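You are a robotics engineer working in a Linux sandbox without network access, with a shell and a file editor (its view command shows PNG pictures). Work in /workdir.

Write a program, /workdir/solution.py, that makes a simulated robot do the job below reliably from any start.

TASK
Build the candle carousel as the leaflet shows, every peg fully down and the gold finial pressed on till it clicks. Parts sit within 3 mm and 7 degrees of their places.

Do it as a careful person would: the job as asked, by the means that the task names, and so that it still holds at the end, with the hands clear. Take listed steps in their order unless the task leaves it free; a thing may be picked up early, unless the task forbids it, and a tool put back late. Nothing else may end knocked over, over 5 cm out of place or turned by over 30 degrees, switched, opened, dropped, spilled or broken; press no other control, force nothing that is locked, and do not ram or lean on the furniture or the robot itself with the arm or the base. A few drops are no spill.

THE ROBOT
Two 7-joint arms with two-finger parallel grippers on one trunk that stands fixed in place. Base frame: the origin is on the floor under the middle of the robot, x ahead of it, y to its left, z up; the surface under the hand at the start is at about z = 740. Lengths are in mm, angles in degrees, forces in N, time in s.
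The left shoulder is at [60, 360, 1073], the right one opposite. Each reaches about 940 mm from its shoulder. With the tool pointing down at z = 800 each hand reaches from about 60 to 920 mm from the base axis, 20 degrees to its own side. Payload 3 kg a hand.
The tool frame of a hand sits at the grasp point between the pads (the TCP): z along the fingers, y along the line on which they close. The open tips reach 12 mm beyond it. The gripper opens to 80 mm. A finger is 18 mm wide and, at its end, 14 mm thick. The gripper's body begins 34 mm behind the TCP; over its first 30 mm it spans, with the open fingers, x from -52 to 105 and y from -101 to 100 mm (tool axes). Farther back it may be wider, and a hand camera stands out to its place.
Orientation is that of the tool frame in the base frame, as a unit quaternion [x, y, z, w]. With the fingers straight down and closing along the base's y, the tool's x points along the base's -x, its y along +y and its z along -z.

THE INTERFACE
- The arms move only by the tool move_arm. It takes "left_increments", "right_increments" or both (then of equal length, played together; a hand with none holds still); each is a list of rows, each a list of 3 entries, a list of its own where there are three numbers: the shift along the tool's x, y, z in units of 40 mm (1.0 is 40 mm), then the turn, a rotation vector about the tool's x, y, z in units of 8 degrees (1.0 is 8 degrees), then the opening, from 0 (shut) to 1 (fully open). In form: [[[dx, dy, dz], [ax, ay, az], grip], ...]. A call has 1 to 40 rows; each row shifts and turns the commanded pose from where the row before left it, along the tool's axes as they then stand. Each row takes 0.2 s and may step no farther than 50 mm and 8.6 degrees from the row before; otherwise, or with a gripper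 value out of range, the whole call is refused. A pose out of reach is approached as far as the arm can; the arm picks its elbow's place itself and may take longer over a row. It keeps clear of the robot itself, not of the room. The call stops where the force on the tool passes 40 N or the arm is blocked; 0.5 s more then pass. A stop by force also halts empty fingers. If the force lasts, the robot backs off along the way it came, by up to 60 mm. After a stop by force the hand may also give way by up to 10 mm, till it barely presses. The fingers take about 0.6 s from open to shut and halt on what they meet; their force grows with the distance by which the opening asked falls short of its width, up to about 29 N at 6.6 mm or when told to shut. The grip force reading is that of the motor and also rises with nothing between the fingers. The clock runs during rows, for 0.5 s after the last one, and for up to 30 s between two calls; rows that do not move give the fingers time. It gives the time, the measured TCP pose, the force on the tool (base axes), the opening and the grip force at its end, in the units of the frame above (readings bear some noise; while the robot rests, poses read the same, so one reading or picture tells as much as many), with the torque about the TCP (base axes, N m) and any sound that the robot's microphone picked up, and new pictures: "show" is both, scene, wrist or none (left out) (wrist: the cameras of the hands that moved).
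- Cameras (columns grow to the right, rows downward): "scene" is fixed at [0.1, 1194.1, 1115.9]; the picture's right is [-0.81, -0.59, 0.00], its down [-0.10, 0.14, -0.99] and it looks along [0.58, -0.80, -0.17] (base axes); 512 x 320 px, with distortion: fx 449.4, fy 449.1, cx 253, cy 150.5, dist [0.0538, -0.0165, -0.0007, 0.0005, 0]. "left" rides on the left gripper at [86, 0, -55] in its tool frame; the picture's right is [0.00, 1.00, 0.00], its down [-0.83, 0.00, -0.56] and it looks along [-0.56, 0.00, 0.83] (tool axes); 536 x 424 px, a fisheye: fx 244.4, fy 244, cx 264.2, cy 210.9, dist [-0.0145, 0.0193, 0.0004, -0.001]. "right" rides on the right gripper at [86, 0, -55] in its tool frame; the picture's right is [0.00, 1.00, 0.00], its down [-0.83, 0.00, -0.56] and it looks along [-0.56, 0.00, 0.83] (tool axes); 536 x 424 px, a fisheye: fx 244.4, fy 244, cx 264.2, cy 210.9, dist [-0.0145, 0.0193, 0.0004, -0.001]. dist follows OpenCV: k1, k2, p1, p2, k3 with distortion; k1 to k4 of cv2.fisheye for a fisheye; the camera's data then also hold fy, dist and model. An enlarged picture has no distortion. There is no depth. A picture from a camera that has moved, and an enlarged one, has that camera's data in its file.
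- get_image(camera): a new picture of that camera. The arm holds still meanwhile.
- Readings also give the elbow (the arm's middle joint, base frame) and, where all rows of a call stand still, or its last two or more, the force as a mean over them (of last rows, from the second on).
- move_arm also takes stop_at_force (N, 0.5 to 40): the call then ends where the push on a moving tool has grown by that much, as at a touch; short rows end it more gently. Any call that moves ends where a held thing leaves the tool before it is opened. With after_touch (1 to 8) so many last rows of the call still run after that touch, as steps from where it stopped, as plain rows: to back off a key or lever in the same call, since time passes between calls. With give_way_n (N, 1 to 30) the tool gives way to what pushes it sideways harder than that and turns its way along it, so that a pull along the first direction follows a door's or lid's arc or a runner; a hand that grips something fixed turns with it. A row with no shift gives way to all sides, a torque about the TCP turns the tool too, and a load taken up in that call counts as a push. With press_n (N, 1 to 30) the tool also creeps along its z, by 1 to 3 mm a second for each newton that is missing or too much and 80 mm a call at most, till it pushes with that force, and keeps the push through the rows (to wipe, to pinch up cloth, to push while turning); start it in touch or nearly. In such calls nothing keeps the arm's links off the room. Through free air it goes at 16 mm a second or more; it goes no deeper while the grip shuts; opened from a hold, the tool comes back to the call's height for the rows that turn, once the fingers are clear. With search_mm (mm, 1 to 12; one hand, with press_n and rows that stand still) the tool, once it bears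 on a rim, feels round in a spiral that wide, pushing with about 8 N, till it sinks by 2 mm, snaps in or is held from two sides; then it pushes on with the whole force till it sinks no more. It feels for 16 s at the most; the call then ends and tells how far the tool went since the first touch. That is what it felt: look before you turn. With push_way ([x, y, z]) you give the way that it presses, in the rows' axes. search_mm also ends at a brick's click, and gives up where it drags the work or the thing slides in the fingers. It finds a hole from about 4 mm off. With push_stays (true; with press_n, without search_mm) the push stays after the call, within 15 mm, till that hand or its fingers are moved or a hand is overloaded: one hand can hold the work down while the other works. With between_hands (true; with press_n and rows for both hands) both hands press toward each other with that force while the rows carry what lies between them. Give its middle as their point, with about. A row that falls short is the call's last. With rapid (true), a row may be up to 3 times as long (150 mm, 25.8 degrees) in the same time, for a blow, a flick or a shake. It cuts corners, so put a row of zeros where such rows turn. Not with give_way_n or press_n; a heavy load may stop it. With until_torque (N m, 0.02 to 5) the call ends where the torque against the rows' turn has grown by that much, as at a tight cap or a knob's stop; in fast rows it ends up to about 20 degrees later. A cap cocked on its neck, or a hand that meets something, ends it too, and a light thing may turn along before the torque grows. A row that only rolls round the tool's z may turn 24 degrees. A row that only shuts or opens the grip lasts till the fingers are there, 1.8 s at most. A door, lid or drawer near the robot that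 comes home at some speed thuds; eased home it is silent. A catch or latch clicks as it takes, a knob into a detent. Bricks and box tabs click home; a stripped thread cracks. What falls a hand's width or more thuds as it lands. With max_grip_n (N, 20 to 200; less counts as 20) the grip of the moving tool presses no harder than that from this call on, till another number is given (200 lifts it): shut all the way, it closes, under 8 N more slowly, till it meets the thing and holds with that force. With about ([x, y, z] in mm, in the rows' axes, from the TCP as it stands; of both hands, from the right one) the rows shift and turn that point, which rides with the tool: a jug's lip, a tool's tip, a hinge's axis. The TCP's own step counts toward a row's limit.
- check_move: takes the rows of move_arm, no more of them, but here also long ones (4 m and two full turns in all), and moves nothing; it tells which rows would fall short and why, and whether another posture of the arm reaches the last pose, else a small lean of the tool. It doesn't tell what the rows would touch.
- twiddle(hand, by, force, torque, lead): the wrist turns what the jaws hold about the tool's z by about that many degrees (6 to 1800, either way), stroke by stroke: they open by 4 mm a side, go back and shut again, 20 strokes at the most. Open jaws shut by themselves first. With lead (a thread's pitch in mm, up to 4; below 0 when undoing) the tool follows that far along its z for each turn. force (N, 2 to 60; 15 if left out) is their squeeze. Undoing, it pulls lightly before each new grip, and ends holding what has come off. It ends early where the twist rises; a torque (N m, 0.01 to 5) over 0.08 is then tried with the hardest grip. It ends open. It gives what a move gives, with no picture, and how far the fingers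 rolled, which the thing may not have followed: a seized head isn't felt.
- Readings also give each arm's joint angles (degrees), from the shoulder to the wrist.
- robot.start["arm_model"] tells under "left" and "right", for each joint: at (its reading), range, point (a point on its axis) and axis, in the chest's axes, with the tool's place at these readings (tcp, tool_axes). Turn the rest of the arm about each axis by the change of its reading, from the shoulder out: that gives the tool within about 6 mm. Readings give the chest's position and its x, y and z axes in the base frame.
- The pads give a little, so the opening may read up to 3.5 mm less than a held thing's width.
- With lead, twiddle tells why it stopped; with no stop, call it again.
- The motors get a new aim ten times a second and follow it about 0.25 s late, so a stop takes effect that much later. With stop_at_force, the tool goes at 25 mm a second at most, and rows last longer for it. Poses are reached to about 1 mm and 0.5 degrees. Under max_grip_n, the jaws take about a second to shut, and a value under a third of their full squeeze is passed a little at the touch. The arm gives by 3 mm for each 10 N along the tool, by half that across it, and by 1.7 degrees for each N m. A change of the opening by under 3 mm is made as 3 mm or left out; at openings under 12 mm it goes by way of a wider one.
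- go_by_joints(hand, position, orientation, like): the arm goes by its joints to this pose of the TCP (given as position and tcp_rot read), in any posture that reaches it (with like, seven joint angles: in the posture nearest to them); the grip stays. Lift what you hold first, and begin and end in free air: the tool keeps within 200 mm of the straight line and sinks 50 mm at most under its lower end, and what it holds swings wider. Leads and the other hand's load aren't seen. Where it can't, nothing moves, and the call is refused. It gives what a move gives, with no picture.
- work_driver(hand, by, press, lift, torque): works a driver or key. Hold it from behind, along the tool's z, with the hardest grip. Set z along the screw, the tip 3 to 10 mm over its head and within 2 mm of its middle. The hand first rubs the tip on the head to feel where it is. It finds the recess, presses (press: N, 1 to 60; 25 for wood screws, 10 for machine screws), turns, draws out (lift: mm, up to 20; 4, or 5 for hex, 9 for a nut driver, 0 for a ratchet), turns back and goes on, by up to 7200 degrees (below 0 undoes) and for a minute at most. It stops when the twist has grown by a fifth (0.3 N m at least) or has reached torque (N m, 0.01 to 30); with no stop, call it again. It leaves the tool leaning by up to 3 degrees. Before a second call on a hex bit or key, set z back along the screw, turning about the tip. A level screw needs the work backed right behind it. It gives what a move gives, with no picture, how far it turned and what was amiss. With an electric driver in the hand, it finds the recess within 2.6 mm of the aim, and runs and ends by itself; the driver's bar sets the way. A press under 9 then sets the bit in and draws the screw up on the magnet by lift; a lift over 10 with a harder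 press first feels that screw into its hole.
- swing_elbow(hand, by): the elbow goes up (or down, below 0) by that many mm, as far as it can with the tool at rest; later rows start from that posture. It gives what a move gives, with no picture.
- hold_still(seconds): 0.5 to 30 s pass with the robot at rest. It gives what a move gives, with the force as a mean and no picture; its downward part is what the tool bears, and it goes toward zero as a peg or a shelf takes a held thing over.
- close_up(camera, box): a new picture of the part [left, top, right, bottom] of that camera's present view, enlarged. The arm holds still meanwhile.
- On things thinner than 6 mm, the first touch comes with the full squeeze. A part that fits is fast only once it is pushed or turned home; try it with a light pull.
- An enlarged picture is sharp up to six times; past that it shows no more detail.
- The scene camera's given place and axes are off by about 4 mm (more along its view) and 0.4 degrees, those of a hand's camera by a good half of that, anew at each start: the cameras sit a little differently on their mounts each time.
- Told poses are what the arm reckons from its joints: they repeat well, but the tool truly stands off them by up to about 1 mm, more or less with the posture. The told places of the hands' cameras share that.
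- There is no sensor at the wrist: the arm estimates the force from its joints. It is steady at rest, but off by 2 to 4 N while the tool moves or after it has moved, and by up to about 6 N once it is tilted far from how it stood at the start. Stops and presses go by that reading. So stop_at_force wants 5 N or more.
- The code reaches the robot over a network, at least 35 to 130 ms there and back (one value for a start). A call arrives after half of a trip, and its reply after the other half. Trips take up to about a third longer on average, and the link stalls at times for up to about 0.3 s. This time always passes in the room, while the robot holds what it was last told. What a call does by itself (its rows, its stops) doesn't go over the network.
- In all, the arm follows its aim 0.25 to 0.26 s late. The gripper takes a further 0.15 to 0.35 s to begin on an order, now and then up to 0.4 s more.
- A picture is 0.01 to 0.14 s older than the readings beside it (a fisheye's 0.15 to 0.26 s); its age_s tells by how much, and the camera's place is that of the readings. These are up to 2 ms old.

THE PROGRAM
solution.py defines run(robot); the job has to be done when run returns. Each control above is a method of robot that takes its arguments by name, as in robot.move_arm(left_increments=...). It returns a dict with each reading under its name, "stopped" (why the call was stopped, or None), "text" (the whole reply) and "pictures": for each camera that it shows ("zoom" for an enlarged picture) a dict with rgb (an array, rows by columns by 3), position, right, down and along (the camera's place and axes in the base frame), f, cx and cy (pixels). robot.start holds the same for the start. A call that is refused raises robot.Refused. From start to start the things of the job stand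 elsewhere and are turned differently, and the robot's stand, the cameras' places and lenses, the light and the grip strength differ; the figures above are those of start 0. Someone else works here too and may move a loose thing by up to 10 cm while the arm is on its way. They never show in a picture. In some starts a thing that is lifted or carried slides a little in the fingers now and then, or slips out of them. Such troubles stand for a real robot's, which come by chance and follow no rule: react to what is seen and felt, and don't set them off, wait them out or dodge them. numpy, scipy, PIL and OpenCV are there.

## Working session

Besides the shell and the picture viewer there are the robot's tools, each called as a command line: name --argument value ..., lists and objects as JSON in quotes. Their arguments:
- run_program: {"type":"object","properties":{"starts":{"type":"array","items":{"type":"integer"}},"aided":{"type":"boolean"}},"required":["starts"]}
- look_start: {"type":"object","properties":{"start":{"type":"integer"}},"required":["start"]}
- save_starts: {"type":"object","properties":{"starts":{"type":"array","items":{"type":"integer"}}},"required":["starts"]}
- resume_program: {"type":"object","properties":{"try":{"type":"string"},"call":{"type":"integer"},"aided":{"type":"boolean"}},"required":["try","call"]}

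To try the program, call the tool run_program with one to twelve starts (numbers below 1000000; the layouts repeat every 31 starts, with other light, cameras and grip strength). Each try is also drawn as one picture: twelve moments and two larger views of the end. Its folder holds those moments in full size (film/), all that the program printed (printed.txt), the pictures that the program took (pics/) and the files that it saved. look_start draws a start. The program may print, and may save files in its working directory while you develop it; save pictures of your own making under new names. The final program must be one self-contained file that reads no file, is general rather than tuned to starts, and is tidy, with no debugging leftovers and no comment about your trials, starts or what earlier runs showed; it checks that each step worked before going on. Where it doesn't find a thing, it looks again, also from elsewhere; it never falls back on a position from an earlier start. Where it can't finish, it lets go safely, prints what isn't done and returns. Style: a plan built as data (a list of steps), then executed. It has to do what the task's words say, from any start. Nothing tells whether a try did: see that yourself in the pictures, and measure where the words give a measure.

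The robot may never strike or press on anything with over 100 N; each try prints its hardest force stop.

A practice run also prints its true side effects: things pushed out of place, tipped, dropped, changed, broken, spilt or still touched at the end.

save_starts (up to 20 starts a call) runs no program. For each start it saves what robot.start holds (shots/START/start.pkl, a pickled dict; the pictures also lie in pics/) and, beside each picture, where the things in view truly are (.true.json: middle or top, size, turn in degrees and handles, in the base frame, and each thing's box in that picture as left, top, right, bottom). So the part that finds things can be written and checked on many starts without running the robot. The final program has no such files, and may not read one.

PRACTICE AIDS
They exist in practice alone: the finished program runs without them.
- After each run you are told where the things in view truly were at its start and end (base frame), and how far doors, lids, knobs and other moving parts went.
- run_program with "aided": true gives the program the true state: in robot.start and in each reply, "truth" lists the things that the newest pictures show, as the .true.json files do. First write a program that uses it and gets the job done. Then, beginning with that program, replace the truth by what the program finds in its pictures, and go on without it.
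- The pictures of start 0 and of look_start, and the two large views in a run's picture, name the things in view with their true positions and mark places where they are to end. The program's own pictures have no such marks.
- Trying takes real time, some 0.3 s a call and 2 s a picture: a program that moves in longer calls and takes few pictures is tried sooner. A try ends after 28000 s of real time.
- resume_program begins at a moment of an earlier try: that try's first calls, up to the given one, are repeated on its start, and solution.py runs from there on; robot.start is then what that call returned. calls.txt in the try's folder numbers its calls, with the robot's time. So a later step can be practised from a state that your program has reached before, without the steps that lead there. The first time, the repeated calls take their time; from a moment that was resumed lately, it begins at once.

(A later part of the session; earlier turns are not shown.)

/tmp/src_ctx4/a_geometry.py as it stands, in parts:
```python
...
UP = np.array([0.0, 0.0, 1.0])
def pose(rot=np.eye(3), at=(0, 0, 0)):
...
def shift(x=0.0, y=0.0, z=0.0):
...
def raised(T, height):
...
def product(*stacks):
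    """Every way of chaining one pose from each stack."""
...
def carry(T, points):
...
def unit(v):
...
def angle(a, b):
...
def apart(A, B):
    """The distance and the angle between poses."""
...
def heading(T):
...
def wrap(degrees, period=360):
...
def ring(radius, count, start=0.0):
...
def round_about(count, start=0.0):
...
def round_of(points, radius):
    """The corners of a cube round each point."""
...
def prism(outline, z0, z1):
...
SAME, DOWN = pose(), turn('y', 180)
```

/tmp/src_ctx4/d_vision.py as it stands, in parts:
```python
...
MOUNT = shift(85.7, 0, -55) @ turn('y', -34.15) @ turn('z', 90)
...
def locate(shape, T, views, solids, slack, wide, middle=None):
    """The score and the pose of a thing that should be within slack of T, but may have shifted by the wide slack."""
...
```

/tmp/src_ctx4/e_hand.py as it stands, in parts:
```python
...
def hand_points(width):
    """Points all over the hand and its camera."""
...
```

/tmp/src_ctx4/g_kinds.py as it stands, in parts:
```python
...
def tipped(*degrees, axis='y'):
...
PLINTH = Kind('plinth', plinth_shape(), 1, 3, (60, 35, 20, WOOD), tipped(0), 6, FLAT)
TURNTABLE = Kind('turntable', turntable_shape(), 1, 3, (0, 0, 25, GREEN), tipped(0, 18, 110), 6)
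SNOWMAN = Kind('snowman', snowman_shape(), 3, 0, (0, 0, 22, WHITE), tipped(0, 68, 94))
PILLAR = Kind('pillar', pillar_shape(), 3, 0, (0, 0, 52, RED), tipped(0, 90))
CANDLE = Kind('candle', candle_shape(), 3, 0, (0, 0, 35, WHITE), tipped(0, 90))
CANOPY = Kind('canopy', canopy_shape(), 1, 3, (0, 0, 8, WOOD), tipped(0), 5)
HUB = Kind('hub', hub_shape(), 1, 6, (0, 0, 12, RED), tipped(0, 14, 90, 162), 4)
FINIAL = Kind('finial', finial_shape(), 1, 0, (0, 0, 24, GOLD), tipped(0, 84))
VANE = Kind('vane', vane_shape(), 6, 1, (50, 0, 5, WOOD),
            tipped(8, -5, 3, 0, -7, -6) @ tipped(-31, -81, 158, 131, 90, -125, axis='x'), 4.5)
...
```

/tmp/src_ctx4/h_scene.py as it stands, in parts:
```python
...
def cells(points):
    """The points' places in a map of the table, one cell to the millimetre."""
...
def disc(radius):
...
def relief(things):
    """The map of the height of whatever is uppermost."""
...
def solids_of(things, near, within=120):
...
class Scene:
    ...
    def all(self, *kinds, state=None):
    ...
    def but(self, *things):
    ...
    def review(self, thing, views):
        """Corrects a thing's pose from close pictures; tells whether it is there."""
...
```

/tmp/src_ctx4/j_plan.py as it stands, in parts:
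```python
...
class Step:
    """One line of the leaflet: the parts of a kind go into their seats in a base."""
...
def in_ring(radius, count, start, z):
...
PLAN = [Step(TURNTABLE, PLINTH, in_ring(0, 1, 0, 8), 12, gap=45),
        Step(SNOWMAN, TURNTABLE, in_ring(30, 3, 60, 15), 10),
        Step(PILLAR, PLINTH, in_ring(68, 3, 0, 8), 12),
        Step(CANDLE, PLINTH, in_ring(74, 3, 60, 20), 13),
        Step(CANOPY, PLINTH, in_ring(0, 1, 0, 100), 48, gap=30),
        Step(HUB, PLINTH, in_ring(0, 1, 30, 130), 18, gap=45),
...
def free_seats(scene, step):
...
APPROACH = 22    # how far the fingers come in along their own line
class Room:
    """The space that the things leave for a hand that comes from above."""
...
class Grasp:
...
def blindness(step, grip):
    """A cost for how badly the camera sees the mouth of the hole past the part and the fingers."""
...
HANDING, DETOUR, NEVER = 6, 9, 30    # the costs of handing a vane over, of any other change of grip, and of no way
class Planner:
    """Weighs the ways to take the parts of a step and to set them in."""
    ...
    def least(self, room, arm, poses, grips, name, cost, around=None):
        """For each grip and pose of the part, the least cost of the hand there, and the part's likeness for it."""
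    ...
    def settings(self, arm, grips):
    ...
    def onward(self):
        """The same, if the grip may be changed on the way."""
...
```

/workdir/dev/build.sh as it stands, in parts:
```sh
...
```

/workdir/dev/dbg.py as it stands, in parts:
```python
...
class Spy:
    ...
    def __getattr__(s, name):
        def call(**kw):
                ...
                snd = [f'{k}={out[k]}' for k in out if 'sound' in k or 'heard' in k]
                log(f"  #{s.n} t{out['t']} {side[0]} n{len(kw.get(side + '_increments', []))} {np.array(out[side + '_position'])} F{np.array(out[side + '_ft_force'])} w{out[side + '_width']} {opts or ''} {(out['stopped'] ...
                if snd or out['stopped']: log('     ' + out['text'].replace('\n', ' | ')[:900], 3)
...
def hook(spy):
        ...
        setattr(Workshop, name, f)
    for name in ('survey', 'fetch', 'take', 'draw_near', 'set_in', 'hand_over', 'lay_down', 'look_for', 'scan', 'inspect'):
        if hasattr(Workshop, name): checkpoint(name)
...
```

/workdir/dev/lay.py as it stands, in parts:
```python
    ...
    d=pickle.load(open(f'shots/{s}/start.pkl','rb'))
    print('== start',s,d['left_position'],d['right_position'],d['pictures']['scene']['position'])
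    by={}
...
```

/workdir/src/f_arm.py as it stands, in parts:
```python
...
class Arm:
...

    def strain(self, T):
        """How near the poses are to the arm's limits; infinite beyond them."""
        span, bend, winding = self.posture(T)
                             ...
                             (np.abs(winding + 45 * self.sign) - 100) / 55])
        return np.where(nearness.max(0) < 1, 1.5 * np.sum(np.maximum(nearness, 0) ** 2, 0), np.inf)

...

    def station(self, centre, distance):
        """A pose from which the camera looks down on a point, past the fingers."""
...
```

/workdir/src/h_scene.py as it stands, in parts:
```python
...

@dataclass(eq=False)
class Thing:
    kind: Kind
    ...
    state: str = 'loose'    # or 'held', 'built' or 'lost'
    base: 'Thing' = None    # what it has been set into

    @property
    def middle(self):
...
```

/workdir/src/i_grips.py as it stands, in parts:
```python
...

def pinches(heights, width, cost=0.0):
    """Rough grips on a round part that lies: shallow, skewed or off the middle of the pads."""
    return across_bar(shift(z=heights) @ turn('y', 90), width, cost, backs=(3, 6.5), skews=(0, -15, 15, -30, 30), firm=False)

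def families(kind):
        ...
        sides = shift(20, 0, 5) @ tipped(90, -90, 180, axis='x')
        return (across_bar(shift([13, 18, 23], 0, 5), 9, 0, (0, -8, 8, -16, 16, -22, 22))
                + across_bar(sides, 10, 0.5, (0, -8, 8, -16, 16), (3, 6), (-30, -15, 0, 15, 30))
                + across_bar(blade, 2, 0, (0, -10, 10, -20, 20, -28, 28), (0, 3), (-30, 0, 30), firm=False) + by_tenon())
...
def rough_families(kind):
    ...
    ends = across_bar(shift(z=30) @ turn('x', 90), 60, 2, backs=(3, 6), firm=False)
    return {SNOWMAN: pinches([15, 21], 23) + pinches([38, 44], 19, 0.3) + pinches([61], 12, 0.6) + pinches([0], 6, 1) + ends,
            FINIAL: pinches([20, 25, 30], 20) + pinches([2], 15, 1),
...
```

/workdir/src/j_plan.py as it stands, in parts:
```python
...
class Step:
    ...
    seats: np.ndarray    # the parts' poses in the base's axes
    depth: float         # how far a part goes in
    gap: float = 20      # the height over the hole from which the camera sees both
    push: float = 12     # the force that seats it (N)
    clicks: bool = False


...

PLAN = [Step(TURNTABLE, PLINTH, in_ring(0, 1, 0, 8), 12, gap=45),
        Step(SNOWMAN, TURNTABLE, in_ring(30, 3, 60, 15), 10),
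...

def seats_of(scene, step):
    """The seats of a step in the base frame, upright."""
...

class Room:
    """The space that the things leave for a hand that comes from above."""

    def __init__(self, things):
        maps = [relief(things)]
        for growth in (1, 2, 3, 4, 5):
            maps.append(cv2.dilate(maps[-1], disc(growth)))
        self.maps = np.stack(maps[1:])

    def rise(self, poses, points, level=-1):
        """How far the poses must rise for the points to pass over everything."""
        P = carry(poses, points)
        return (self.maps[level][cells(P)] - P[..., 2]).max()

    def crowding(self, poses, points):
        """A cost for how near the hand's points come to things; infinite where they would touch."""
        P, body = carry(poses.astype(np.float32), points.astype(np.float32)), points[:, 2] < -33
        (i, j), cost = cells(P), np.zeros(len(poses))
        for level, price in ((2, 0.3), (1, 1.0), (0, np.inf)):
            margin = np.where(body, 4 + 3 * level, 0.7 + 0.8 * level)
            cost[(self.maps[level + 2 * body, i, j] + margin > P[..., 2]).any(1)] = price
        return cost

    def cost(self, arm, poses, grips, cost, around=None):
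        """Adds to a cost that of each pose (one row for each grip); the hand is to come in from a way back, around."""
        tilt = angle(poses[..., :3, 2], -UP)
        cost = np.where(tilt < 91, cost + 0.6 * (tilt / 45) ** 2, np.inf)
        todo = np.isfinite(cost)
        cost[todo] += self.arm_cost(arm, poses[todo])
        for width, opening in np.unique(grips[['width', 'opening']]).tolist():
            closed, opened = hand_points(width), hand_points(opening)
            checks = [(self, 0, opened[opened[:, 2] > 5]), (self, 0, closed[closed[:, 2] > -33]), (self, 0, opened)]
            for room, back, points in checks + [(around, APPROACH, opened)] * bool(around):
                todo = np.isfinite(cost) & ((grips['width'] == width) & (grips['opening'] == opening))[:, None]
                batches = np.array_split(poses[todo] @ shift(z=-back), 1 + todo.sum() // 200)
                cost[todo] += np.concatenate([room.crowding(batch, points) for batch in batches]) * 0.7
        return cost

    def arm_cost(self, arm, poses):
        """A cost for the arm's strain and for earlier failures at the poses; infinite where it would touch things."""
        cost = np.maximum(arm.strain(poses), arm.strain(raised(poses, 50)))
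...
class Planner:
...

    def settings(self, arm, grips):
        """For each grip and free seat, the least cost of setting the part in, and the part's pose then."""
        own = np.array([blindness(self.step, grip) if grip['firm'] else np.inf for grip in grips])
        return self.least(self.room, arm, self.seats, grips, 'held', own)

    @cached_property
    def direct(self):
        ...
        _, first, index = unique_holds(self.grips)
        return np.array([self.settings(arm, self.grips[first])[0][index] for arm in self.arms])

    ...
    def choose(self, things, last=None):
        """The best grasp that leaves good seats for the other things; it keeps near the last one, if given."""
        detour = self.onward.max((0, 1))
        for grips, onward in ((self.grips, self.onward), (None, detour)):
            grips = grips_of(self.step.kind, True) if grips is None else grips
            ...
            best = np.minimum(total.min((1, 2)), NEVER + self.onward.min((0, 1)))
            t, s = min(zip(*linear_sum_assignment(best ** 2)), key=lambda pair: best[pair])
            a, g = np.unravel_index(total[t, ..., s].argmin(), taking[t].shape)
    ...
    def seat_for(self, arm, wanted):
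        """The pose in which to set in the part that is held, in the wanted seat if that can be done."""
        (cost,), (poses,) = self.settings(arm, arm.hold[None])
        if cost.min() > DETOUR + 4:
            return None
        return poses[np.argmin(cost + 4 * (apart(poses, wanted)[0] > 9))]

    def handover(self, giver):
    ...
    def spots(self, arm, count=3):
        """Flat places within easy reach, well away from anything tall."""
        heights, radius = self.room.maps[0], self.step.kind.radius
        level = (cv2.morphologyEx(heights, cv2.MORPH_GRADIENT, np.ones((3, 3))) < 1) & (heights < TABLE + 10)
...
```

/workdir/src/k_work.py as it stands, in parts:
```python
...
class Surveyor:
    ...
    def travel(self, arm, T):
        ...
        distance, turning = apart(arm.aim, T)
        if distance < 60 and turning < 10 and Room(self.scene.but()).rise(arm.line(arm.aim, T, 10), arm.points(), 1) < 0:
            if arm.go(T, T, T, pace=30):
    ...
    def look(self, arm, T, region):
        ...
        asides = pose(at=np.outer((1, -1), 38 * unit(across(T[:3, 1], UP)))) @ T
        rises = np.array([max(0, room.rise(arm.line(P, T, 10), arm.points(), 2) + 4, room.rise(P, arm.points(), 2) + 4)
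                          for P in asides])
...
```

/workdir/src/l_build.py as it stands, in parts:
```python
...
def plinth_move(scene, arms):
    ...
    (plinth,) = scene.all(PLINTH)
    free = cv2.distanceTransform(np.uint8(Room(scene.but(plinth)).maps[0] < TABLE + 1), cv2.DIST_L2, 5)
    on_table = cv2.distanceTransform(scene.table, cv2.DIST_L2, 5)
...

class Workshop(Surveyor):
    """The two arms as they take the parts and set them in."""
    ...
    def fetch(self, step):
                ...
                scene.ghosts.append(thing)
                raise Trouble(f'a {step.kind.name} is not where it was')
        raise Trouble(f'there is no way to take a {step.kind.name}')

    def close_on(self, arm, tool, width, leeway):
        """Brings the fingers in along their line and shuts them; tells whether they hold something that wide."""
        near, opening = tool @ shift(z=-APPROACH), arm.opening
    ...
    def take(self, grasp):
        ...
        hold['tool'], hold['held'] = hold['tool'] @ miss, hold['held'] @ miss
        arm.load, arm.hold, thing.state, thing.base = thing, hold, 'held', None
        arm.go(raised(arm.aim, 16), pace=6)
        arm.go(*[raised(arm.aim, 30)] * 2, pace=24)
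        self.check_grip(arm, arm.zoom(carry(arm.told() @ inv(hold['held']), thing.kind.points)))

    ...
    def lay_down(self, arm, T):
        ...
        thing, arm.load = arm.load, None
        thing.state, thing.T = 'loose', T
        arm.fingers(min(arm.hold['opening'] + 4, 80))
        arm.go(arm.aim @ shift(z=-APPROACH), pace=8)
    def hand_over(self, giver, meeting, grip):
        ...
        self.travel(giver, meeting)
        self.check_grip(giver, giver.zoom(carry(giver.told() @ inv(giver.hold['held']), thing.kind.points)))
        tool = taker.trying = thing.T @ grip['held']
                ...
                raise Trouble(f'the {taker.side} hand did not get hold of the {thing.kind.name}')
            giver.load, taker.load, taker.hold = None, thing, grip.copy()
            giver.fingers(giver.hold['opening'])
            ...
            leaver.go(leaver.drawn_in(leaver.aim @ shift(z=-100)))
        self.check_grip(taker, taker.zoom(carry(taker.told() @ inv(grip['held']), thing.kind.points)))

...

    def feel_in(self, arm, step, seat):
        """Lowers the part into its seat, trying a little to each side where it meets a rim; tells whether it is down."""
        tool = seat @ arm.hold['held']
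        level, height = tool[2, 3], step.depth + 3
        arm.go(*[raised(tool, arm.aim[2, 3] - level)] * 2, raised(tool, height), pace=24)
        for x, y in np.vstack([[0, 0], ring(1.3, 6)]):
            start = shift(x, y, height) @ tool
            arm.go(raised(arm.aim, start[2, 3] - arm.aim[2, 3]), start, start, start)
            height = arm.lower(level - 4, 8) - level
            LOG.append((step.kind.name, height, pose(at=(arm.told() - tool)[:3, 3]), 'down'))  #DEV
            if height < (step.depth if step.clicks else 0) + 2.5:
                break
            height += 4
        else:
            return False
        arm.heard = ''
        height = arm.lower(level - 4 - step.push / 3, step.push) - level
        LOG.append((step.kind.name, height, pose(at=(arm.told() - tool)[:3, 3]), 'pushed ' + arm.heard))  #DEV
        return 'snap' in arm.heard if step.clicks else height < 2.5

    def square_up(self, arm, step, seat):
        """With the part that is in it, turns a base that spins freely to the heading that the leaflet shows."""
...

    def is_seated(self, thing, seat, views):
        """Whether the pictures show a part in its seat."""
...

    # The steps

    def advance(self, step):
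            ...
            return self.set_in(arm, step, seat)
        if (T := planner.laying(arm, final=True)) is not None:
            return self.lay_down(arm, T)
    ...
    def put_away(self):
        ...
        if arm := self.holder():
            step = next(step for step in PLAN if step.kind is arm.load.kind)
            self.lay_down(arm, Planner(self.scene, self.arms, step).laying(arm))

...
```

```bash
cd /workdir && grep '^[12]' runs/019_start11/log.txt | grep -v ' False \| True ' | cut -c1-200 | awk '/CP 155/{f=1} f{print; n++} n>22{exit}'; cat dev/show.py; python3 dev/show.py 019_start11 3 0.8 model 159 161 165 167 176 178
```

```text
1 CP 155 fetch ['snowman']  real 421
2   #158 t237.4 l n17 [741.  287.  812.3] F[0.5 0.  1.6] w34.3   
2   #159 picture
2   #160 t239.0 l n4 [707.  302.7 812.3] F[-0.5  2.   1.2] w34.3   
2   #161 picture
1     review snowman 0.62 [749.4 358.6 760.7] [ 99.8  47.9 -93.9]
2   #164 t243.6 l n14 [740.1 388.1 815.2] F[-1.6 -0.5  0.1] w34.3   
2   #165 picture
2   #166 t245.2 l n4 [753.8 353.  815.3] F[-0.3  1.   0.6] w34.3   
2   #167 picture
1     review snowman 0.63 [749.2 357.9 760.9] [  97.7   58.2 -101.4]
2   #168 t247.3 l n3 [754.4 352.1 815.3] F[-1.3  0.8  0.9] w23.2   
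2   #169 t248.5 l n3 [753.7 351.7 790.7] F[-1.9  2.  -0.5] w23.2   
2   #170 t250.9 l n9 [750.1 356.7 769.8] F[-0.2  1.3  0. ] w23.2 {'stop_at_force': 8}  
2   #171 t252.1 l n1 [750.1 356.7 769.8] F[-0.2  1.3  0.1] w0.0   
2   #172 t253.4 l n1 [750.1 356.7 769.8] F[-0.1  1.3  0. ] w23.0   
2   #173 t255.0 l n5 [753.9 351.9 815.1] F[-0.9  1.6 -0.3] w23.0   
1     TROUBLE the fingers missed a snowman 0.00 [0. 0. 0.] [0. 0. 0.]
1 CP 173 fetch ['snowman']  real 461
2   #176 t262.1 l n29 [767.8 316.3 815.2] F[-1.6  2.8  3. ] w32.9   
2   #177 picture
2   #178 t263.6 l n4 [754.4 352.3 815.4] F[-1.1  2.6 -0.3] w32.9   
2   #179 picture
# usage: show.py run_dir cols scale plain|model n1 n2 ...   -> view/a.png
exec(open('/workdir/dev/data.py').read())
KN={k.name:k for k in FITTINGS+PARTS}
def load_view(run,n):
    pic,T,hand,tool,side,st=pickle.load(open(f'/workdir/runs/{run}/v{n}.pkl','rb'))
    v=View(pic,T,hand,tool); v.side=side; v.st=st
    v.things=[Thing(KN[n],T,s) for n,T,s,b in st['things']]
    for m,o,l,g in st['arms']:
        if l is not None and tool is not None and (m is st['arms'][side=='right'][0]): v.things[l].T=tool@inv(g['held'])
    return v
def draw3(v,things,scale=1.):
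    im=cv2.resize(bgr(v),None,fx=scale,fy=scale,interpolation=cv2.INTER_AREA if scale<1 else cv2.INTER_CUBIC)
    for t in things:
        rows=edges_in(v,t.kind.shape,t.T,solids_of([o for o in things if o is not t],t.middle))
        for q in ((v.project(rows[:,:3])+.5)*scale-.5).round().astype(int): im[q[1],q[0]]=(0,255,0) if t.kind is not TURNTABLE else (255,0,255)
    return im
if __name__=='__main__':
    run,cols,scale,mode=sys.argv[1:5]; ims=[]
    for n in sys.argv[5:]:
        v=load_view(run,n); ims.append(draw3(v,v.things if mode=='model' else [],float(scale)))
    grid(ims,int(cols),labels=sys.argv[5:])Traceback (most recent call last):
  File "/workdir/dev/show.py", line 20, in <module>
    v=load_view(run,n); ims.append(draw3(v,v.things if mode=='model' else [],float(scale)))
  File "/workdir/dev/show.py", line 5, in load_view
    pic,T,hand,tool,side,st=pickle.load(open(f'/workdir/runs/{run}/v{n}.pkl','rb'))
                                        ~~~~^^^^^^^^^^^^^^^^^^^^^^^^^^^^^^^^^^^^^^
FileNotFoundError: [Errno 2] No such file or directory: '/workdir/runs/019_start11/v176.pkl'
```

```bash
cd /workdir && python3 dev/show.py 019_start11 3 0.6 model 159 161 165 167 177 179
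```

```text
(no output)
```

View /workdir/view/a.png

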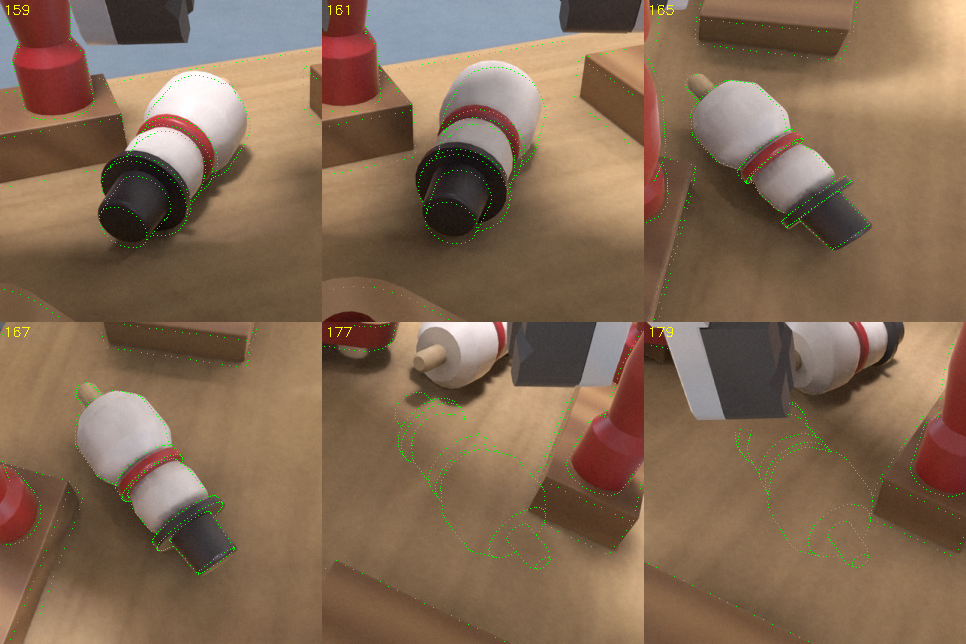

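```bash
cd /workdir && cat > /tmp/ed.py <<'E'
def sub(path, old, new, count=1):
    s=open('/workdir/'+path).read()
    assert old in s, (path, old)
    open('/workdir/'+path,'w').write(s.replace(old,new,count))
def between(path, a, b, new):
    s=open('/workdir/'+path).read(); i=s.index(a); j=s.index(b,i) if b else len(s)
    open('/workdir/'+path,'w').write(s[:i]+new+s[j:])
A,B,C,D,E,F,G,H,I,J,K,L=['src/'+n+'.py' for n in 'a_geometry b_shapes c_parts d_vision e_hand f_arm g_kinds h_scene i_grips j_plan k_work l_build'.split()]
E
cp /tmp/ed.py dev/ed.py; python3 - <<'E'
exec(open('/workdir/dev/ed.py').read())
# grips
sub(I,'def pinches(heights, width, cost=0.0):','def pinches(heights, width, cost=0.0, backs=(3, 6)):')
sub(I,'cost, backs=(3, 6.5), skews','cost, backs=backs, skews')
sub(I,'pinches([0], 6, 1) + ends','pinches([0], 6, 1, (0, 2)) + ends')
sub(I,'''        return (across_bar(shift([13, 18, 23], 0, 5), 9, 0, (0, -8, 8, -16, 16, -22, 22))
''','''        return (sum((across_bar(shift(x, 0, 5), 9, (x - 13) / 12, (0, -8, 8, -16, 16, -22, 22)) for x in (13, 18, 23)), [])
''')
# leeway
sub(F,'''    def strain(self, T):
        """How near the poses are to the arm's limits; infinite beyond them."""''','''    def strain(self, T, lenient=False):
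        """How near the poses are to the arm's limits; infinite beyond them."""''')
sub(F,'nearness.max(0) < 1, 1.5','nearness.max(0) < 1 + 0.08 * lenient, 1.5')
between(J,'class Room:','@dataclass(eq=False)\nclass Grasp','''class Room:
    """The space that the things leave for a hand that comes from above; a lenient room asks for less margin."""

    def __init__(self, things, lenient=False):
        self.lenient, maps = lenient, [relief(things)]
        for growth in (1, 2, 3, 4, 5):
            maps.append(cv2.dilate(maps[-1], disc(growth)))
        self.maps = np.stack(maps)

    def rise(self, poses, points, level=-1):
        """How far the poses must rise for the points to pass over everything."""
        P = carry(poses, points)
        return (self.maps[level][cells(P)] - P[..., 2]).max()

    def crowding(self, poses, points):
        """A cost for how near the hand's points come to things; infinite where they would touch."""
        P, body = carry(poses.astype(np.float32), points.astype(np.float32)), points[:, 2] < -33
        (i, j), cost = cells(P), np.zeros(len(poses))
        for level, price in ((3, 0.3), (2, 1.0), (1, 3.0), (0, np.inf)) if self.lenient else ((3, 0.3), (2, 1.0), (1, np.inf)):
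            margin = np.where(body, 1 + 3 * level, 0.8 * level - 0.1 - (level == 0))
            cost[(self.maps[level + 2 * body, i, j] + margin > P[..., 2]).any(1)] = price
        return cost

    def cost(self, arm, poses, grips, cost, around=None):
        """Adds to a cost that of each pose (one row for each grip); the hand is to come in from a way back, around."""
        tilt = angle(poses[..., :3, 2], -UP)
        cost = np.where(tilt < 91 + 5 * self.lenient, cost + 0.6 * (tilt / 45) ** 2, np.inf)
        todo = np.isfinite(cost)
        cost[todo] += self.arm_cost(arm, poses[todo])
        for width, opening in np.unique(grips[['width', 'opening']]).tolist():
            closed, opened = hand_points(width), hand_points(opening)
            checks = [(self, 0, opened[opened[:, 2] > 5]), (self, 0, closed[closed[:, 2] > -33]), (self, 0, opened)]
            for room, back, points in checks + [(around, APPROACH, opened)] * bool(around):
                todo = np.isfinite(cost) & ((grips['width'] == width) & (grips['opening'] == opening))[:, None]
                batches = np.array_split(poses[todo] @ shift(z=-back), 1 + todo.sum() // 200)
                cost[todo] += np.concatenate([room.crowding(batch, points) for batch in batches]) * 0.7
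        return cost

    def arm_cost(self, arm, poses):
        """A cost for the arm's strain and for earlier failures at the poses; infinite where it would touch things."""
        cost = np.maximum(arm.strain(poses, self.lenient), arm.strain(raised(poses, 50), self.lenient))
        for failure in arm.failures:
            cost += 3 * (norm((poses - failure)[:, :3] / (0.4, 0.4, 0.4, 25), axis=(1, 2)) < 1)
        wrist, forearm = arm.wrist(poses)
        rim = np.vstack([prism(ring(65, 12), -45, -45)[:12], prism(ring(30, 6), -75, -75)[:6]])
        for centre in (wrist[:, None], (wrist + 120 * forearm)[:, None]):
            cost[(self.maps[-1 - self.lenient][cells(centre + rim)] > (centre + rim)[..., 2] + 5 * self.lenient).any(1)] = np.inf
        return cost


''')
sub(J,'''    def settings(self, arm, grips):
        """For each grip and free seat, the least cost of setting the part in, and the part's pose then."""
        own = np.array([blindness(self.step, grip) if grip['firm'] else np.inf for grip in grips])
        return self.least(self.room, arm, self.seats, grips, 'held', own)
''','''    def settings(self, room, arm, grips):
        """For each grip and free seat, the least cost of setting the part in, and the part's pose then."""
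        own = np.array([blindness(self.step, grip) if grip['firm'] else np.inf for grip in grips])
        cost, poses = self.least(room, arm, self.seats, grips, 'held', own)
        return np.where(cost < 11 + 6 * room.lenient, cost, np.inf), poses
''')
sub(J,'self.settings(arm, self.grips[first])','self.settings(self.room, arm, self.grips[first])')
sub(J,'''        (cost,), (poses,) = self.settings(arm, arm.hold[None])
        if cost.min() > DETOUR + 4:
            return None
        return poses[np.argmin(cost + 4 * (apart(poses, wanted)[0] > 9))]
''','''        (cost,), (poses,) = self.settings(Room(self.scene.but(), True), arm, arm.hold[None])
        return poses[np.argmin(cost + 4 * (apart(poses, wanted)[0] > 9))] if np.isfinite(cost.min()) else None
''')
sub(J,"key=lambda pair: best[pair])","key=lambda pair: best[pair] - 4 * (things[pair[0]] is seen))")
sub(J,"        detour = self.onward.max((0, 1))\n","        detour, seen = self.onward.max((0, 1)), last and last.thing\n")
sub(J,"heights, radius = self.room.maps[0]","heights, radius = self.room.maps[1]")
sub(J,'''    push: float = 12     # the force that seats it (N)
    clicks: bool = False
''','''    clicks: bool = False
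''')
sub(J,'''    depth: float         # how far a part goes in
''','''    depth: float         # how far a part goes in
    knob: tuple          # the point of a part on which to press it home
''')
between(J,'PLAN = [','def seats_of','''PLAN = [Step(TURNTABLE, PLINTH, in_ring(0, 1, 0, 8), 12, (0, 0, 140), gap=45),
        Step(SNOWMAN, TURNTABLE, in_ring(30, 3, 60, 15), 10, (0, 0, 60)),
        Step(PILLAR, PLINTH, in_ring(68, 3, 0, 8), 12, (0, 0, 104)),
        Step(CANDLE, PLINTH, in_ring(74, 3, 60, 20), 13, (0, 0, 58)),
        Step(CANOPY, PLINTH, in_ring(0, 1, 0, 100), 48, (32, 0, 8), gap=30),
        Step(HUB, PLINTH, in_ring(0, 1, 30, 130), 18, (0, 0, 33), gap=45),
        Step(FINIAL, HUB, in_ring(0, 1, 0, 24), 9, (0, 0, 42), clicks=True),
        Step(VANE, HUB, in_ring(19, 6, 0, 24), 12, (7, 0, 10))]


''')
sub(K,'arm.points(), 1) < 0','arm.points(), 2) < 0')
s=open('/workdir/'+K).read().replace('arm.points(), 2) + 4','arm.points(), 3) + 4'); open('/workdir/'+K,'w').write(s)
sub(L,'Room(scene.but(plinth)).maps[0]','Room(scene.but(plinth)).maps[1]')
sub(H,"    base: 'Thing' = None    # what it has been set into\n","    base: 'Thing' = None    # what it has been set into\n    layings: int = 0        # how often it has been laid down for a new grip\n")

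sub(L,'''                raise Trouble(f'a {step.kind.name} is not where it was')
''','''                raise Trouble(f'a {step.kind.name} is not where it was')
            for seat in free_seats(scene, step):
                if is_in(step, thing.T, seat):
                    return self.finish(arm, step, thing, seat)
''')
sub(L,'''        thing.state, thing.T = 'loose', T
        arm.fingers(min(arm.hold['opening'] + 4, 80))''','''        thing.state, thing.T, thing.layings = 'loose', T, thing.layings + 1
        arm.failures.append(tool)
        arm.fingers(min(arm.hold['opening'] + 4, 80))''')
between(L,'    def feel_in(','    def square_up(','''    def feel_in(self, arm, step, seat):
        """Lowers the part into its seat, trying a little to each side where it meets a rim; tells whether it went in."""
        tool = seat @ arm.hold['held']
        level, height = tool[2, 3], step.depth + 3
        arm.go(*[raised(tool, arm.aim[2, 3] - level)] * 2, raised(tool, height), pace=24)
        sight = unit(across((tool @ MOUNT - seat)[:3, 3], UP))
        for along, aside in PECKS:
            start = pose(at=along * sight + aside * np.cross(UP, sight) + height * UP) @ tool
            arm.go(raised(arm.aim, start[2, 3] - arm.aim[2, 3]), start, start, start)
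            height = arm.lower(level - 2, 8, 1.6) - level
            LOG.append((step.kind.name, height, pose(at=(arm.told() - tool)[:3, 3]), f'down {along} {aside} ' + arm.heard))  #DEV
            if height < min(step.depth, 12) - 4.5:
                self.check_grip(arm, self.view_load(arm))
                return angle(arm.load.T[:3, 2], UP) < 8
            height += 4
        return False

''')
between(L,'    def is_seated(','    # The steps','''    def look_at_seat(self, arm, thing, seat):
        """Sees how a part stands in its seat."""
        shape, solids = thing.kind.shape, solids_of(self.scene.but(thing), seat[:3, 3])
        views = [arm.zoom(round_of(thing.points[::20], 6))]
        score, thing.T = locate(shape, thing.T, views, solids, (0.7, 0.7, 2, 3, 3, 3), (1, 1, 4, 4, 4, 4), np.zeros(3))
        LOG.append((thing.kind.name, score, pose(at=(thing.T - seat)[:3, 3]) @ pose((thing.T @ inv(seat))[:3, :3]), 'seated'))  #DEV
        if score < 0.2 or not is_in(step_of(thing), thing.T, seat):
            raise Trouble(f'the {thing.kind.name} does not show in its seat')

    def press(self, arm, step, thing):
        """Presses a part home with the end of a finger."""
        knob = carry(thing.T, step.knob)
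        tools = pose(at=knob) @ product(tipped(0, -10, -20), round_about(24), DOWN, shift(0, 7, -12))
        cost = Room(self.scene.but(), True).cost(arm, raised(tools, 5)[None], np.zeros(1, GRIP), 0)[0]
        cost += apart(tools, arm.aim)[1] / 90 + angle(tools[:, :3, 2], -UP) / 5
        if not np.isfinite(cost.min()):
            raise Trouble(f'there is no room to press on the {step.kind.name}')
        tool = arm.trying = tools[cost.argmin()]
        arm.opening = 0
        self.travel(arm, raised(tool, 15))
        arm.go(*[raised(tool, 6)] * 2)
        force = 26 if step.clicks else 10
        height = arm.lower(tool[2, 3] - step.depth - force / 2, force) - tool[2, 3]
        LOG.append((step.kind.name, height, SAME, 'pressed ' + arm.heard))  #DEV
        arm.go(*[raised(tool, 25)] * 3, pace=12)

    def finish(self, arm, step, thing, seat):
        """Presses a part that is in its seat, till it has clicked or shows fully down."""
        for presses in range(3):
            high, lean = (thing.T - seat)[2, 3], angle(thing.T[:3, 2], UP)
            if 'snap' in arm.heard if step.clicks else high < 2.2 + presses / 2 and lean < 5 + presses:
                thing.state, thing.T, (thing.base,) = 'built', seat, self.scene.all(step.base)
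                return
            if presses < 2:
                self.press(arm, step, thing)
                if not step.clicks:
                    self.look_at_seat(arm, thing, seat)
        raise Trouble(f'the {step.kind.name} does not go fully down')

    def set_in(self, arm, step, seat):
        """Sets the part that is held into a seat, lets go and checks that it stays there."""
        thing, arm.trying, held = arm.load, seat @ arm.hold['held'], arm.hold['held'].copy()
        for attempt in range(2):
            seat = self.line_up(arm, step, seat)
            if not arm.hold['firm'] or np.greater(apart(held, arm.hold['held']), (3, 5)).any():
                raise Trouble(f'the {step.kind.name} has shifted in the fingers')
            if self.feel_in(arm, step, seat):
                break
            arm.go(raised(arm.aim, step.depth + step.gap), pace=8)
        else:
            arm.hold['firm'] = False
            raise Trouble(f'the {step.kind.name} did not go in')
        seat = self.square_up(arm, step, seat)
        arm.load, thing.state, thing.T = None, 'loose', seat
        arm.fingers(min(arm.width() + 10, 80))
        arm.go(*[raised(arm.aim, 35)] * 3, pace=12)
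        self.look_at_seat(arm, thing, seat)
        self.finish(arm, step, thing, seat)

''')
sub(L,'''class Workshop(Surveyor):''','''def is_in(step, T, seat):
    """Whether a part at T is in the seat, if not yet fully down."""
    off, fold = (T - seat)[:3, 3], step.kind.fold
    twist = abs(wrap(heading(T) - heading(seat), 360 / fold)) if fold and norm(step.seats[0, :2, 3]) else 0
    return norm(off[:2]) < 4 and -4 < off[2] < min(step.depth, 12) - 3 and angle(T[:3, 2], UP) < 14 and twist < 12


# Where to try for a hole: along the camera's line of sight, which is the least sure, and across it.
PECKS = [(0, 0), (1.4, 0), (-1.4, 0), (0.7, 1.2), (-0.7, -1.2), (-0.7, 1.2), (0.7, -1.2), (2.8, 0), (-2.8, 0)]


class Workshop(Surveyor):''')
sub(J,'def seats_of(','''def step_of(thing):
    return next(step for step in PLAN if step.kind is thing.kind)


def seats_of(''')
sub(L,'''            step = next(step for step in PLAN if step.kind is arm.load.kind)
            self.lay_down(arm, Planner(self.scene, self.arms, step).laying(arm))''','''            self.lay_down(arm, Planner(self.scene, self.arms, step_of(arm.load)).laying(arm))''')
sub(L,"        if (T := planner.laying(arm, final=True)) is not None:","        if not arm.load.layings % 2 and (T := planner.laying(arm, final=True)) is not None:")
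sub(L,"self.check_grip(arm, arm.zoom(carry(arm.told() @ inv(hold['held']), thing.kind.points)))","self.check_grip(arm, arm.view_load())")
sub(L,"giver.zoom(carry(giver.told() @ inv(giver.hold['held']), thing.kind.points))","giver.view_load()")
sub(L,"taker.zoom(carry(taker.told() @ inv(grip['held']), thing.kind.points))","taker.view_load()")
sub(L,"self.view_load(arm)","arm.view_load()")
sub(F,'    def station(self','''    def view_load(self):
        return self.zoom(carry(self.told() @ inv(self.hold['held']), self.load.kind.points))

    def station(self''')
sub(L,"        arm.load, arm.hold, thing.state, thing.base = thing, hold, 'held', None\n","        arm.load, arm.hold, arm.heard, thing.state = thing, hold, '', 'held'\n")
sub(L,"            giver.load, taker.load, taker.hold = None, thing, grip.copy()","            giver.load, taker.load, taker.hold, taker.heard = None, thing, grip.copy(), ''")
E
sed -i 's/        if tag is not False: log(f.    {tag if tag is not True else "found"}/        if isinstance(tag, str) or tag: log(f'"'"'    {tag if isinstance(tag, str) else "found"}/' dev/dbg.py
sed -i "s/'set_in', 'hand_over'/'set_in', 'press', 'unwind', 'hand_over'/" dev/dbg.py
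sed -i "s/ w{out\[side + '_width'\]} {opts/ w{out[side + '_width']} {'q' + str(np.round(out[side + '_joint angles']).astype(int)) if len(kw.get(side + '_increments', [])) not in range(1, 14) else ''} {opts/" dev/dbg.py
grep -n "isinstance(tag\|joint angles" dev/dbg.py | cut -c1-200; dev/build.sh dev/dbg.py
```

```text
21:                log(f"  #{s.n} t{out['t']} {side[0]} n{len(kw.get(side + '_increments', []))} {np.array(out[side + '_position'])} F{np.array(out[side + '_ft_force'])} w{out[side + '_width']} {'q' +
30:        if isinstance(tag, str) or tag: log(f'    {tag if isinstance(tag, str) else "found"} {n} {score:.2f} {T[:3, 3].round(1)} {rotation_of(T).round(1)}')
2067 solution.py
```

```bash
cd /workdir && python3 - <<'E'
import pickle
d={s:pickle.load(open(f'shots/{s}/start.pkl','rb'))['left_position'] for s in (28,21,3)}
print(d)
E
cat > dev/x1.py <<'E'


def experiment(w, spy):
    if norm(np.array(spy.start['left_position']) - X28) > 1:
        any(w.attempt(w.draw_near) for _ in range(2))
        all(w.build(step) for step in PLAN)
        any(w.attempt(w.put_away) for _ in range(3))
        for arm in w.arms: w.attempt(w.park, arm)
        return
    step = PLAN[-1]; arm = w.arms[1]
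    for thing in sorted(w.scene.all(VANE), key=lambda t: -t.T[0, 3])[:2]:
        grips = grips_of(VANE); grips = grips[grips['firm']]
        for look in (1, 0):
            cost, tools = Planner(w.scene, w.arms, step).takings(thing, grips, None)
            g = cost[1].argmin(); log(f'cost {cost[1, g]} at {thing.T[:3, 3]}')
            if look:
                arm.opening = grips[g]['opening'] + 10
                w.scene.review(thing, w.look(arm, raised(tools[1, g] @ shift(z=-APPROACH), 25), round_of(thing.points[::20], 10)))
        if w.attempt(w.take, Grasp(thing, arm, grips[g], tools[1, g], SAME)):
            spy.get_image(camera='scene')
            w.attempt(w.put_away)
E
python3 - <<'E'
import pickle
p=pickle.load(open('/workdir/shots/28/start.pkl','rb'))['left_position']
s=open('/workdir/dev/x1.py').read().replace('X28',str(list(p))); open('/workdir/dev/x1.py','w').write(s)
E
dev/build.sh dev/dbg.py dev/x1.py
```

```text
{28: [567.2, 227.0, 1073.5], 21: [627.0, 183.0, 1054.6], 3: [513.5, 346.9, 1025.9]}
2088 solution.py
```

run_program --starts '[28,3,25,16]'

```text
start 28: the program ran to its end; ended at 80 s after 52 calls; force stops 0; side effects: none; picture: runs/020_start28/film.png
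truly, at the start (base frame, mm): carousel plinth middle [749.0, 18.0, 756.0], turned 164.0 degrees; carousel turntable middle [942.0, 450.0, 818.0], turned 77.0 degrees; carousel snowman middle [646.0, 229.0, 778.0], turned -80.0 degrees; carousel snowman middle [720.0, 276.0, 778.0], turned -116.0 degrees; carousel snowman middle [657.0, 378.0, 778.0], turned -106.0 degrees; carousel pillar middle [686.0, 438.0, 801.0], turned -93.0 degrees; carousel pillar middle [741.0, 436.0, 801.0], turned -93.0 degrees; carousel pillar middle [796.0, 433.0, 801.0], turned -93.0 degrees; carousel canopy middle [817.0, 290.0, 760.0], turned -93.0 degrees; vane hub middle [938.0, -357.0, 764.0], turned 1.0 degrees; carousel vane middle [670.0, -199.0, 763.0], turned -90.0 degrees; carousel vane middle [720.0, -199.0, 763.0], turned -90.0 degrees; carousel vane middle [770.0, -199.0, 763.0], turned -90.0 degrees; carousel vane middle [820.0, -199.0, 763.0], turned -90.0 degrees; carousel vane middle [870.0, -199.0, 763.0], turned -90.0 degrees; carousel vane middle [920.0, -199.0, 763.0], turned -90.0 degrees
truly, at the end (base frame, mm): carousel plinth middle [749.0, 18.0, 756.0], turned 164.0 degrees; carousel turntable middle [942.0, 450.0, 818.0], turned 77.0 degrees; carousel snowman middle [646.0, 229.0, 778.0], turned -80.0 degrees; carousel snowman middle [720.0, 276.0, 778.0], turned -116.0 degrees; carousel snowman middle [657.0, 378.0, 778.0], turned -106.0 degrees; carousel pillar middle [686.0, 438.0, 801.0], turned -93.0 degrees; carousel pillar middle [741.0, 436.0, 801.0], turned -93.0 degrees; carousel pillar middle [796.0, 433.0, 801.0], turned -93.0 degrees; carousel canopy middle [817.0, 290.0, 760.0], turned -93.0 degrees; vane hub middle [938.0, -357.0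, 764.0], turned 1.0 degrees; carousel vane middle [670.0, -199.0, 763.0], turned -90.0 degrees; carousel vane middle [720.0, -199.0, 763.0], turned -90.0 degrees; carousel vane middle [770.0, -199.0, 763.0], turned -90.0 degrees; carousel vane middle [820.0, -199.0, 763.0], turned -90.0 degrees; carousel vane middle [870.0, -199.0, 763.0], turned -90.0 degrees; carousel vane middle [920.0, -199.0, 763.0], turned -90.0 degrees
  File "solution.py", line 2062, in run
    w = Workshop(spy); w.survey(); experiment(w, spy)
                                   ~~~~~~~~~~^^^^^^^^
  File "solution.py", line 2085, in experiment
    w.scene.review(thing, w.look(arm, raised(tools[1, g] @ shift(z=-APPROACH), 25), round_of(thing.points[::20], 10)))
                          ~~~~~~^^^^^^^^^^^^^^^^^^^^^^^^^^^^^^^^^^^^^^^^^^^^^^^^^^^^^^^^^^^^^^^^^^^^^^^^^^^^^^^^^^^^^
  File "solution.py", line 1543, in look
    raise Trouble(f'the {arm.side} hand did not get to its place')
<run_path>.Trouble: the right hand did not get to its place

built 0 real 167

start 3: the program ran to its end; ended at 994 s after 711 calls; force stops 4, the hardest at 44 N; side effects: none; picture: runs/020_start3/film.png
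truly, at the start (base frame, mm): carousel plinth middle [764.0, 139.0, 756.0], turned -85.0 degrees; carousel turntable middle [821.0, 549.0, 818.0], turned -113.0 degrees; carousel snowman middle [589.0, 441.0, 770.0], turned 3.0 degrees; carousel snowman middle [585.0, 572.0, 770.0], turned -47.0 degrees; carousel snowman middle [863.0, 344.0, 778.0], turned -64.0 degrees; carousel pillar middle [630.0, 540.0, 801.0], turned -90.0 degrees; carousel pillar middle [685.0, 540.0, 801.0], turned -90.0 degrees; carousel pillar middle [740.0, 540.0, 801.0], turned -90.0 degrees; carousel canopy middle [767.0, 398.0, 760.0], turned -90.0 degrees; vane hub middle [828.0, -250.0, 764.0], turned 20.0 degrees; carousel vane middle [620.0, -99.0, 763.0], turned -90.0 degrees; carousel vane middle [670.0, -99.0, 763.0], turned -90.0 degrees; carousel vane middle [720.0, -99.0, 763.0], turned -90.0 degrees; carousel vane middle [770.0, -99.0, 763.0], turned -90.0 degrees; carousel vane middle [820.0, -99.0, 763.0], turned -90.0 degrees; carousel vane middle [870.0, -99.0, 763.0], turned -90.0 degrees
truly, at the end (base frame, mm): carousel plinth middle [639.0, 87.0, 756.0], turned -85.0 degrees; carousel turntable middle [639.0, 87.0, 818.0], turned 155.0 degrees; carousel snowman middle [651.0, 114.0, 793.0], turned -51.0 degrees; carousel snowman middle [656.0, 62.0, 793.0], turned -169.0 degrees; carousel snowman middle [609.0, 84.0, 793.0], turned -158.0 degrees; carousel pillar middle [610.0, 25.0, 800.0], turned -132.0 degrees; carousel pillar middle [707.0, 92.0, 800.0], turned -151.0 degrees; carousel pillar middle [600.0, 143.0, 800.0], turned -75.0 degrees; carousel canopy middle [767.0, 398.0, 760.0], turned -90.0 degrees; vane hub middle [828.0, -250.0, 764.0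], turned 20.0 degrees; carousel vane middle [620.0, -99.0, 763.0], turned -90.0 degrees; carousel vane middle [670.0, -99.0, 763.0], turned -90.0 degrees; carousel vane middle [720.0, -99.0, 763.0], turned -90.0 degrees; carousel vane middle [770.0, -99.0, 763.0], turned -90.0 degrees; carousel vane middle [820.0, -99.0, 763.0], turned -90.0 degrees; carousel vane middle [870.0, -99.0, 763.0], turned -90.0 degrees
the candle has shifted in the fingers.
the candle has shifted in the fingers.
the candle has shifted in the fingers.
the candle has shifted in the fingers.
the candle has shifted in the fingers.
the candle did not go in.
built 9 real 2067

start 25: the program ran to its end; ended at 1284 s after 848 calls; force stops 0; side effects: none; picture: runs/020_start25/film.png
truly, at the start (base frame, mm): carousel plinth middle [652.0, 85.0, 756.0], turned -136.0 degrees; carousel turntable middle [854.0, 429.0, 810.0], turned 126.0 degrees; carousel snowman middle [549.0, 385.0, 778.0], turned -28.0 degrees; carousel snowman middle [601.0, 358.0, 778.0], turned -155.0 degrees; carousel snowman middle [640.0, 439.0, 778.0], turned 0.0 degrees; carousel pillar middle [561.0, 484.0, 801.0], turned -89.0 degrees; carousel pillar middle [616.0, 485.0, 801.0], turned -89.0 degrees; carousel pillar middle [671.0, 486.0, 801.0], turned -89.0 degrees; carousel canopy middle [700.0, 344.0, 760.0], turned -89.0 degrees; vane hub middle [788.0, -293.0, 764.0], turned -48.0 degrees; carousel vane middle [542.0, -179.0, 763.0], turned -92.0 degrees; carousel vane middle [592.0, -181.0, 763.0], turned -92.0 degrees; carousel vane middle [642.0, -182.0, 763.0], turned -92.0 degrees; carousel vane middle [692.0, -183.0, 763.0], turned -92.0 degrees; carousel vane middle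 [742.0, -185.0, 763.0], turned -92.0 degrees; carousel vane middle [792.0, -186.0, 763.0], turned -92.0 degrees
truly, at the end (base frame, mm): carousel plinth middle [637.0, 71.0, 756.0], turned -135.0 degrees; carousel turntable middle [638.0, 71.0, 818.0], turned -44.0 degrees; carousel snowman middle [681.0, -457.0, 751.0], turned 9.0 degrees; carousel snowman middle [774.0, 163.0, 751.0], turned 58.0 degrees; carousel snowman middle [640.0, 439.0, 778.0], turned 0.0 degrees; carousel pillar middle [561.0, 484.0, 801.0], turned -89.0 degrees; carousel pillar middle [616.0, 485.0, 801.0], turned -89.0 degrees; carousel pillar middle [671.0, 486.0, 801.0], turned -89.0 degrees; carousel canopy middle [700.0, 344.0, 760.0], turned -89.0 degrees; vane hub middle [788.0, -293.0, 764.0], turned -48.0 degrees; carousel vane middle [542.0, -179.0, 763.0], turned -92.0 degrees; carousel vane middle [592.0, -181.0, 763.0], turned -92.0 degrees; carousel vane middle [642.0, -182.0, 763.0], turned -92.0 degrees; carousel vane middle [692.0, -183.0, 763.0], turned -92.0 degrees; carousel vane middle [742.0, -185.0, 763.0], turned -92.0 degrees; carousel vane middle [792.0, -186.0, 763.0], turned -92.0 degrees
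the snowman has shifted in the fingers.
a snowman is not where it was.
the snowman did not go in.
the snowman did not go in.
a part slipped out of the left hand.
the snowman did not go in.
the snowman did not go in.
the snowman did not go in.
the right hand cannot reach its place.
the snowman has shifted in the fingers.
the snowman did not go in.
built 1 real 2499

start 16: the program ran to its end; ended at 572 s after 400 calls; force stops 0; side effects: cc candle0 on the floor; cc candle1 is still touched; picture: runs/020_start16/film.png
truly, at the start (base frame, mm): carousel plinth middle [606.0, 160.0, 756.0], turned 7.0 degrees; carousel turntable middle [706.0, 546.0, 818.0], turned 87.0 degrees; carousel snowman middle [562.0, 587.0, 770.0], turned 66.0 degrees; carousel snowman middle [527.0, 321.0, 778.0], turned -167.0 degrees; carousel snowman middle [725.0, 436.0, 778.0], turned 151.0 degrees; carousel pillar middle [479.0, 532.0, 801.0], turned -89.0 degrees; carousel pillar middle [534.0, 533.0, 801.0], turned -89.0 degrees; carousel pillar middle [589.0, 533.0, 801.0], turned -89.0 degrees; carousel canopy middle [618.0, 392.0, 760.0], turned -89.0 degrees; vane hub middle [620.0, -209.0, 764.0], turned 131.0 degrees; carousel vane middle [449.0, -50.0, 763.0], turned -95.0 degrees; carousel vane middle [499.0, -54.0, 763.0], turned -95.0 degrees; carousel vane middle [548.0, -58.0, 763.0], turned -95.0 degrees; carousel vane middle [598.0, -62.0, 763.0], turned -95.0 degrees; carousel vane middle [648.0, -66.0, 763.0], turned -95.0 degrees; carousel vane middle [698.0, -70.0, 763.0], turned -95.0 degrees
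truly, at the end (base frame, mm): carousel plinth middle [576.0, 142.0, 756.0], turned 8.0 degrees; carousel turntable middle [576.0, 142.0, 818.0], turned 9.0 degrees; carousel snowman middle [547.0, 153.0, 793.0], turned 140.0 degrees; carousel snowman middle [599.0, 161.0, 793.0], turned 172.0 degrees; carousel snowman middle [580.0, 112.0, 793.0], turned 28.0 degrees; carousel pillar middle [567.0, 209.0, 800.0], turned -119.0 degrees; carousel pillar middle [639.0, 116.0, 800.0], turned -112.0 degrees; carousel pillar middle [522.0, 101.0, 800.0], turned -89.0 degrees; carousel canopy middle [618.0, 392.0, 760.0], turned -89.0 degrees; vane hub middle [620.0, -209.0, 764.0], turned 131.0 degrees; carousel vane middle [449.0, -50.0, 763.0], turned -95.0 degrees; carousel vane middle [499.0, -54.0, 763.0], turned -95.0 degrees; carousel vane middle [548.0, -58.0, 763.0], turned -95.0 degrees; carousel vane middle [598.0, -62.0, 763.0], turned -95.0 degrees; carousel vane middle [648.0, -66.0, 763.0], turned -95.0 degrees; carousel vane middle [698.0, -70.0, 763.0], turned -95.0 degrees
the candle has shifted in the fingers.
the candle did not go in.
a candle is not where it was.
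a candle is not where it was.
the candle did not go in.
there is no room to lay down a candle.
there is no room to lay down a candle.
there is no room to lay down a candle.
there is no room to lay down a candle.
there is no room to lay down a candle.
there is no room to lay down a candle.
there is no room to lay down a candle.
there is no room to lay down a candle.
there is no room to lay down a candle.
built 7 real 1164
```

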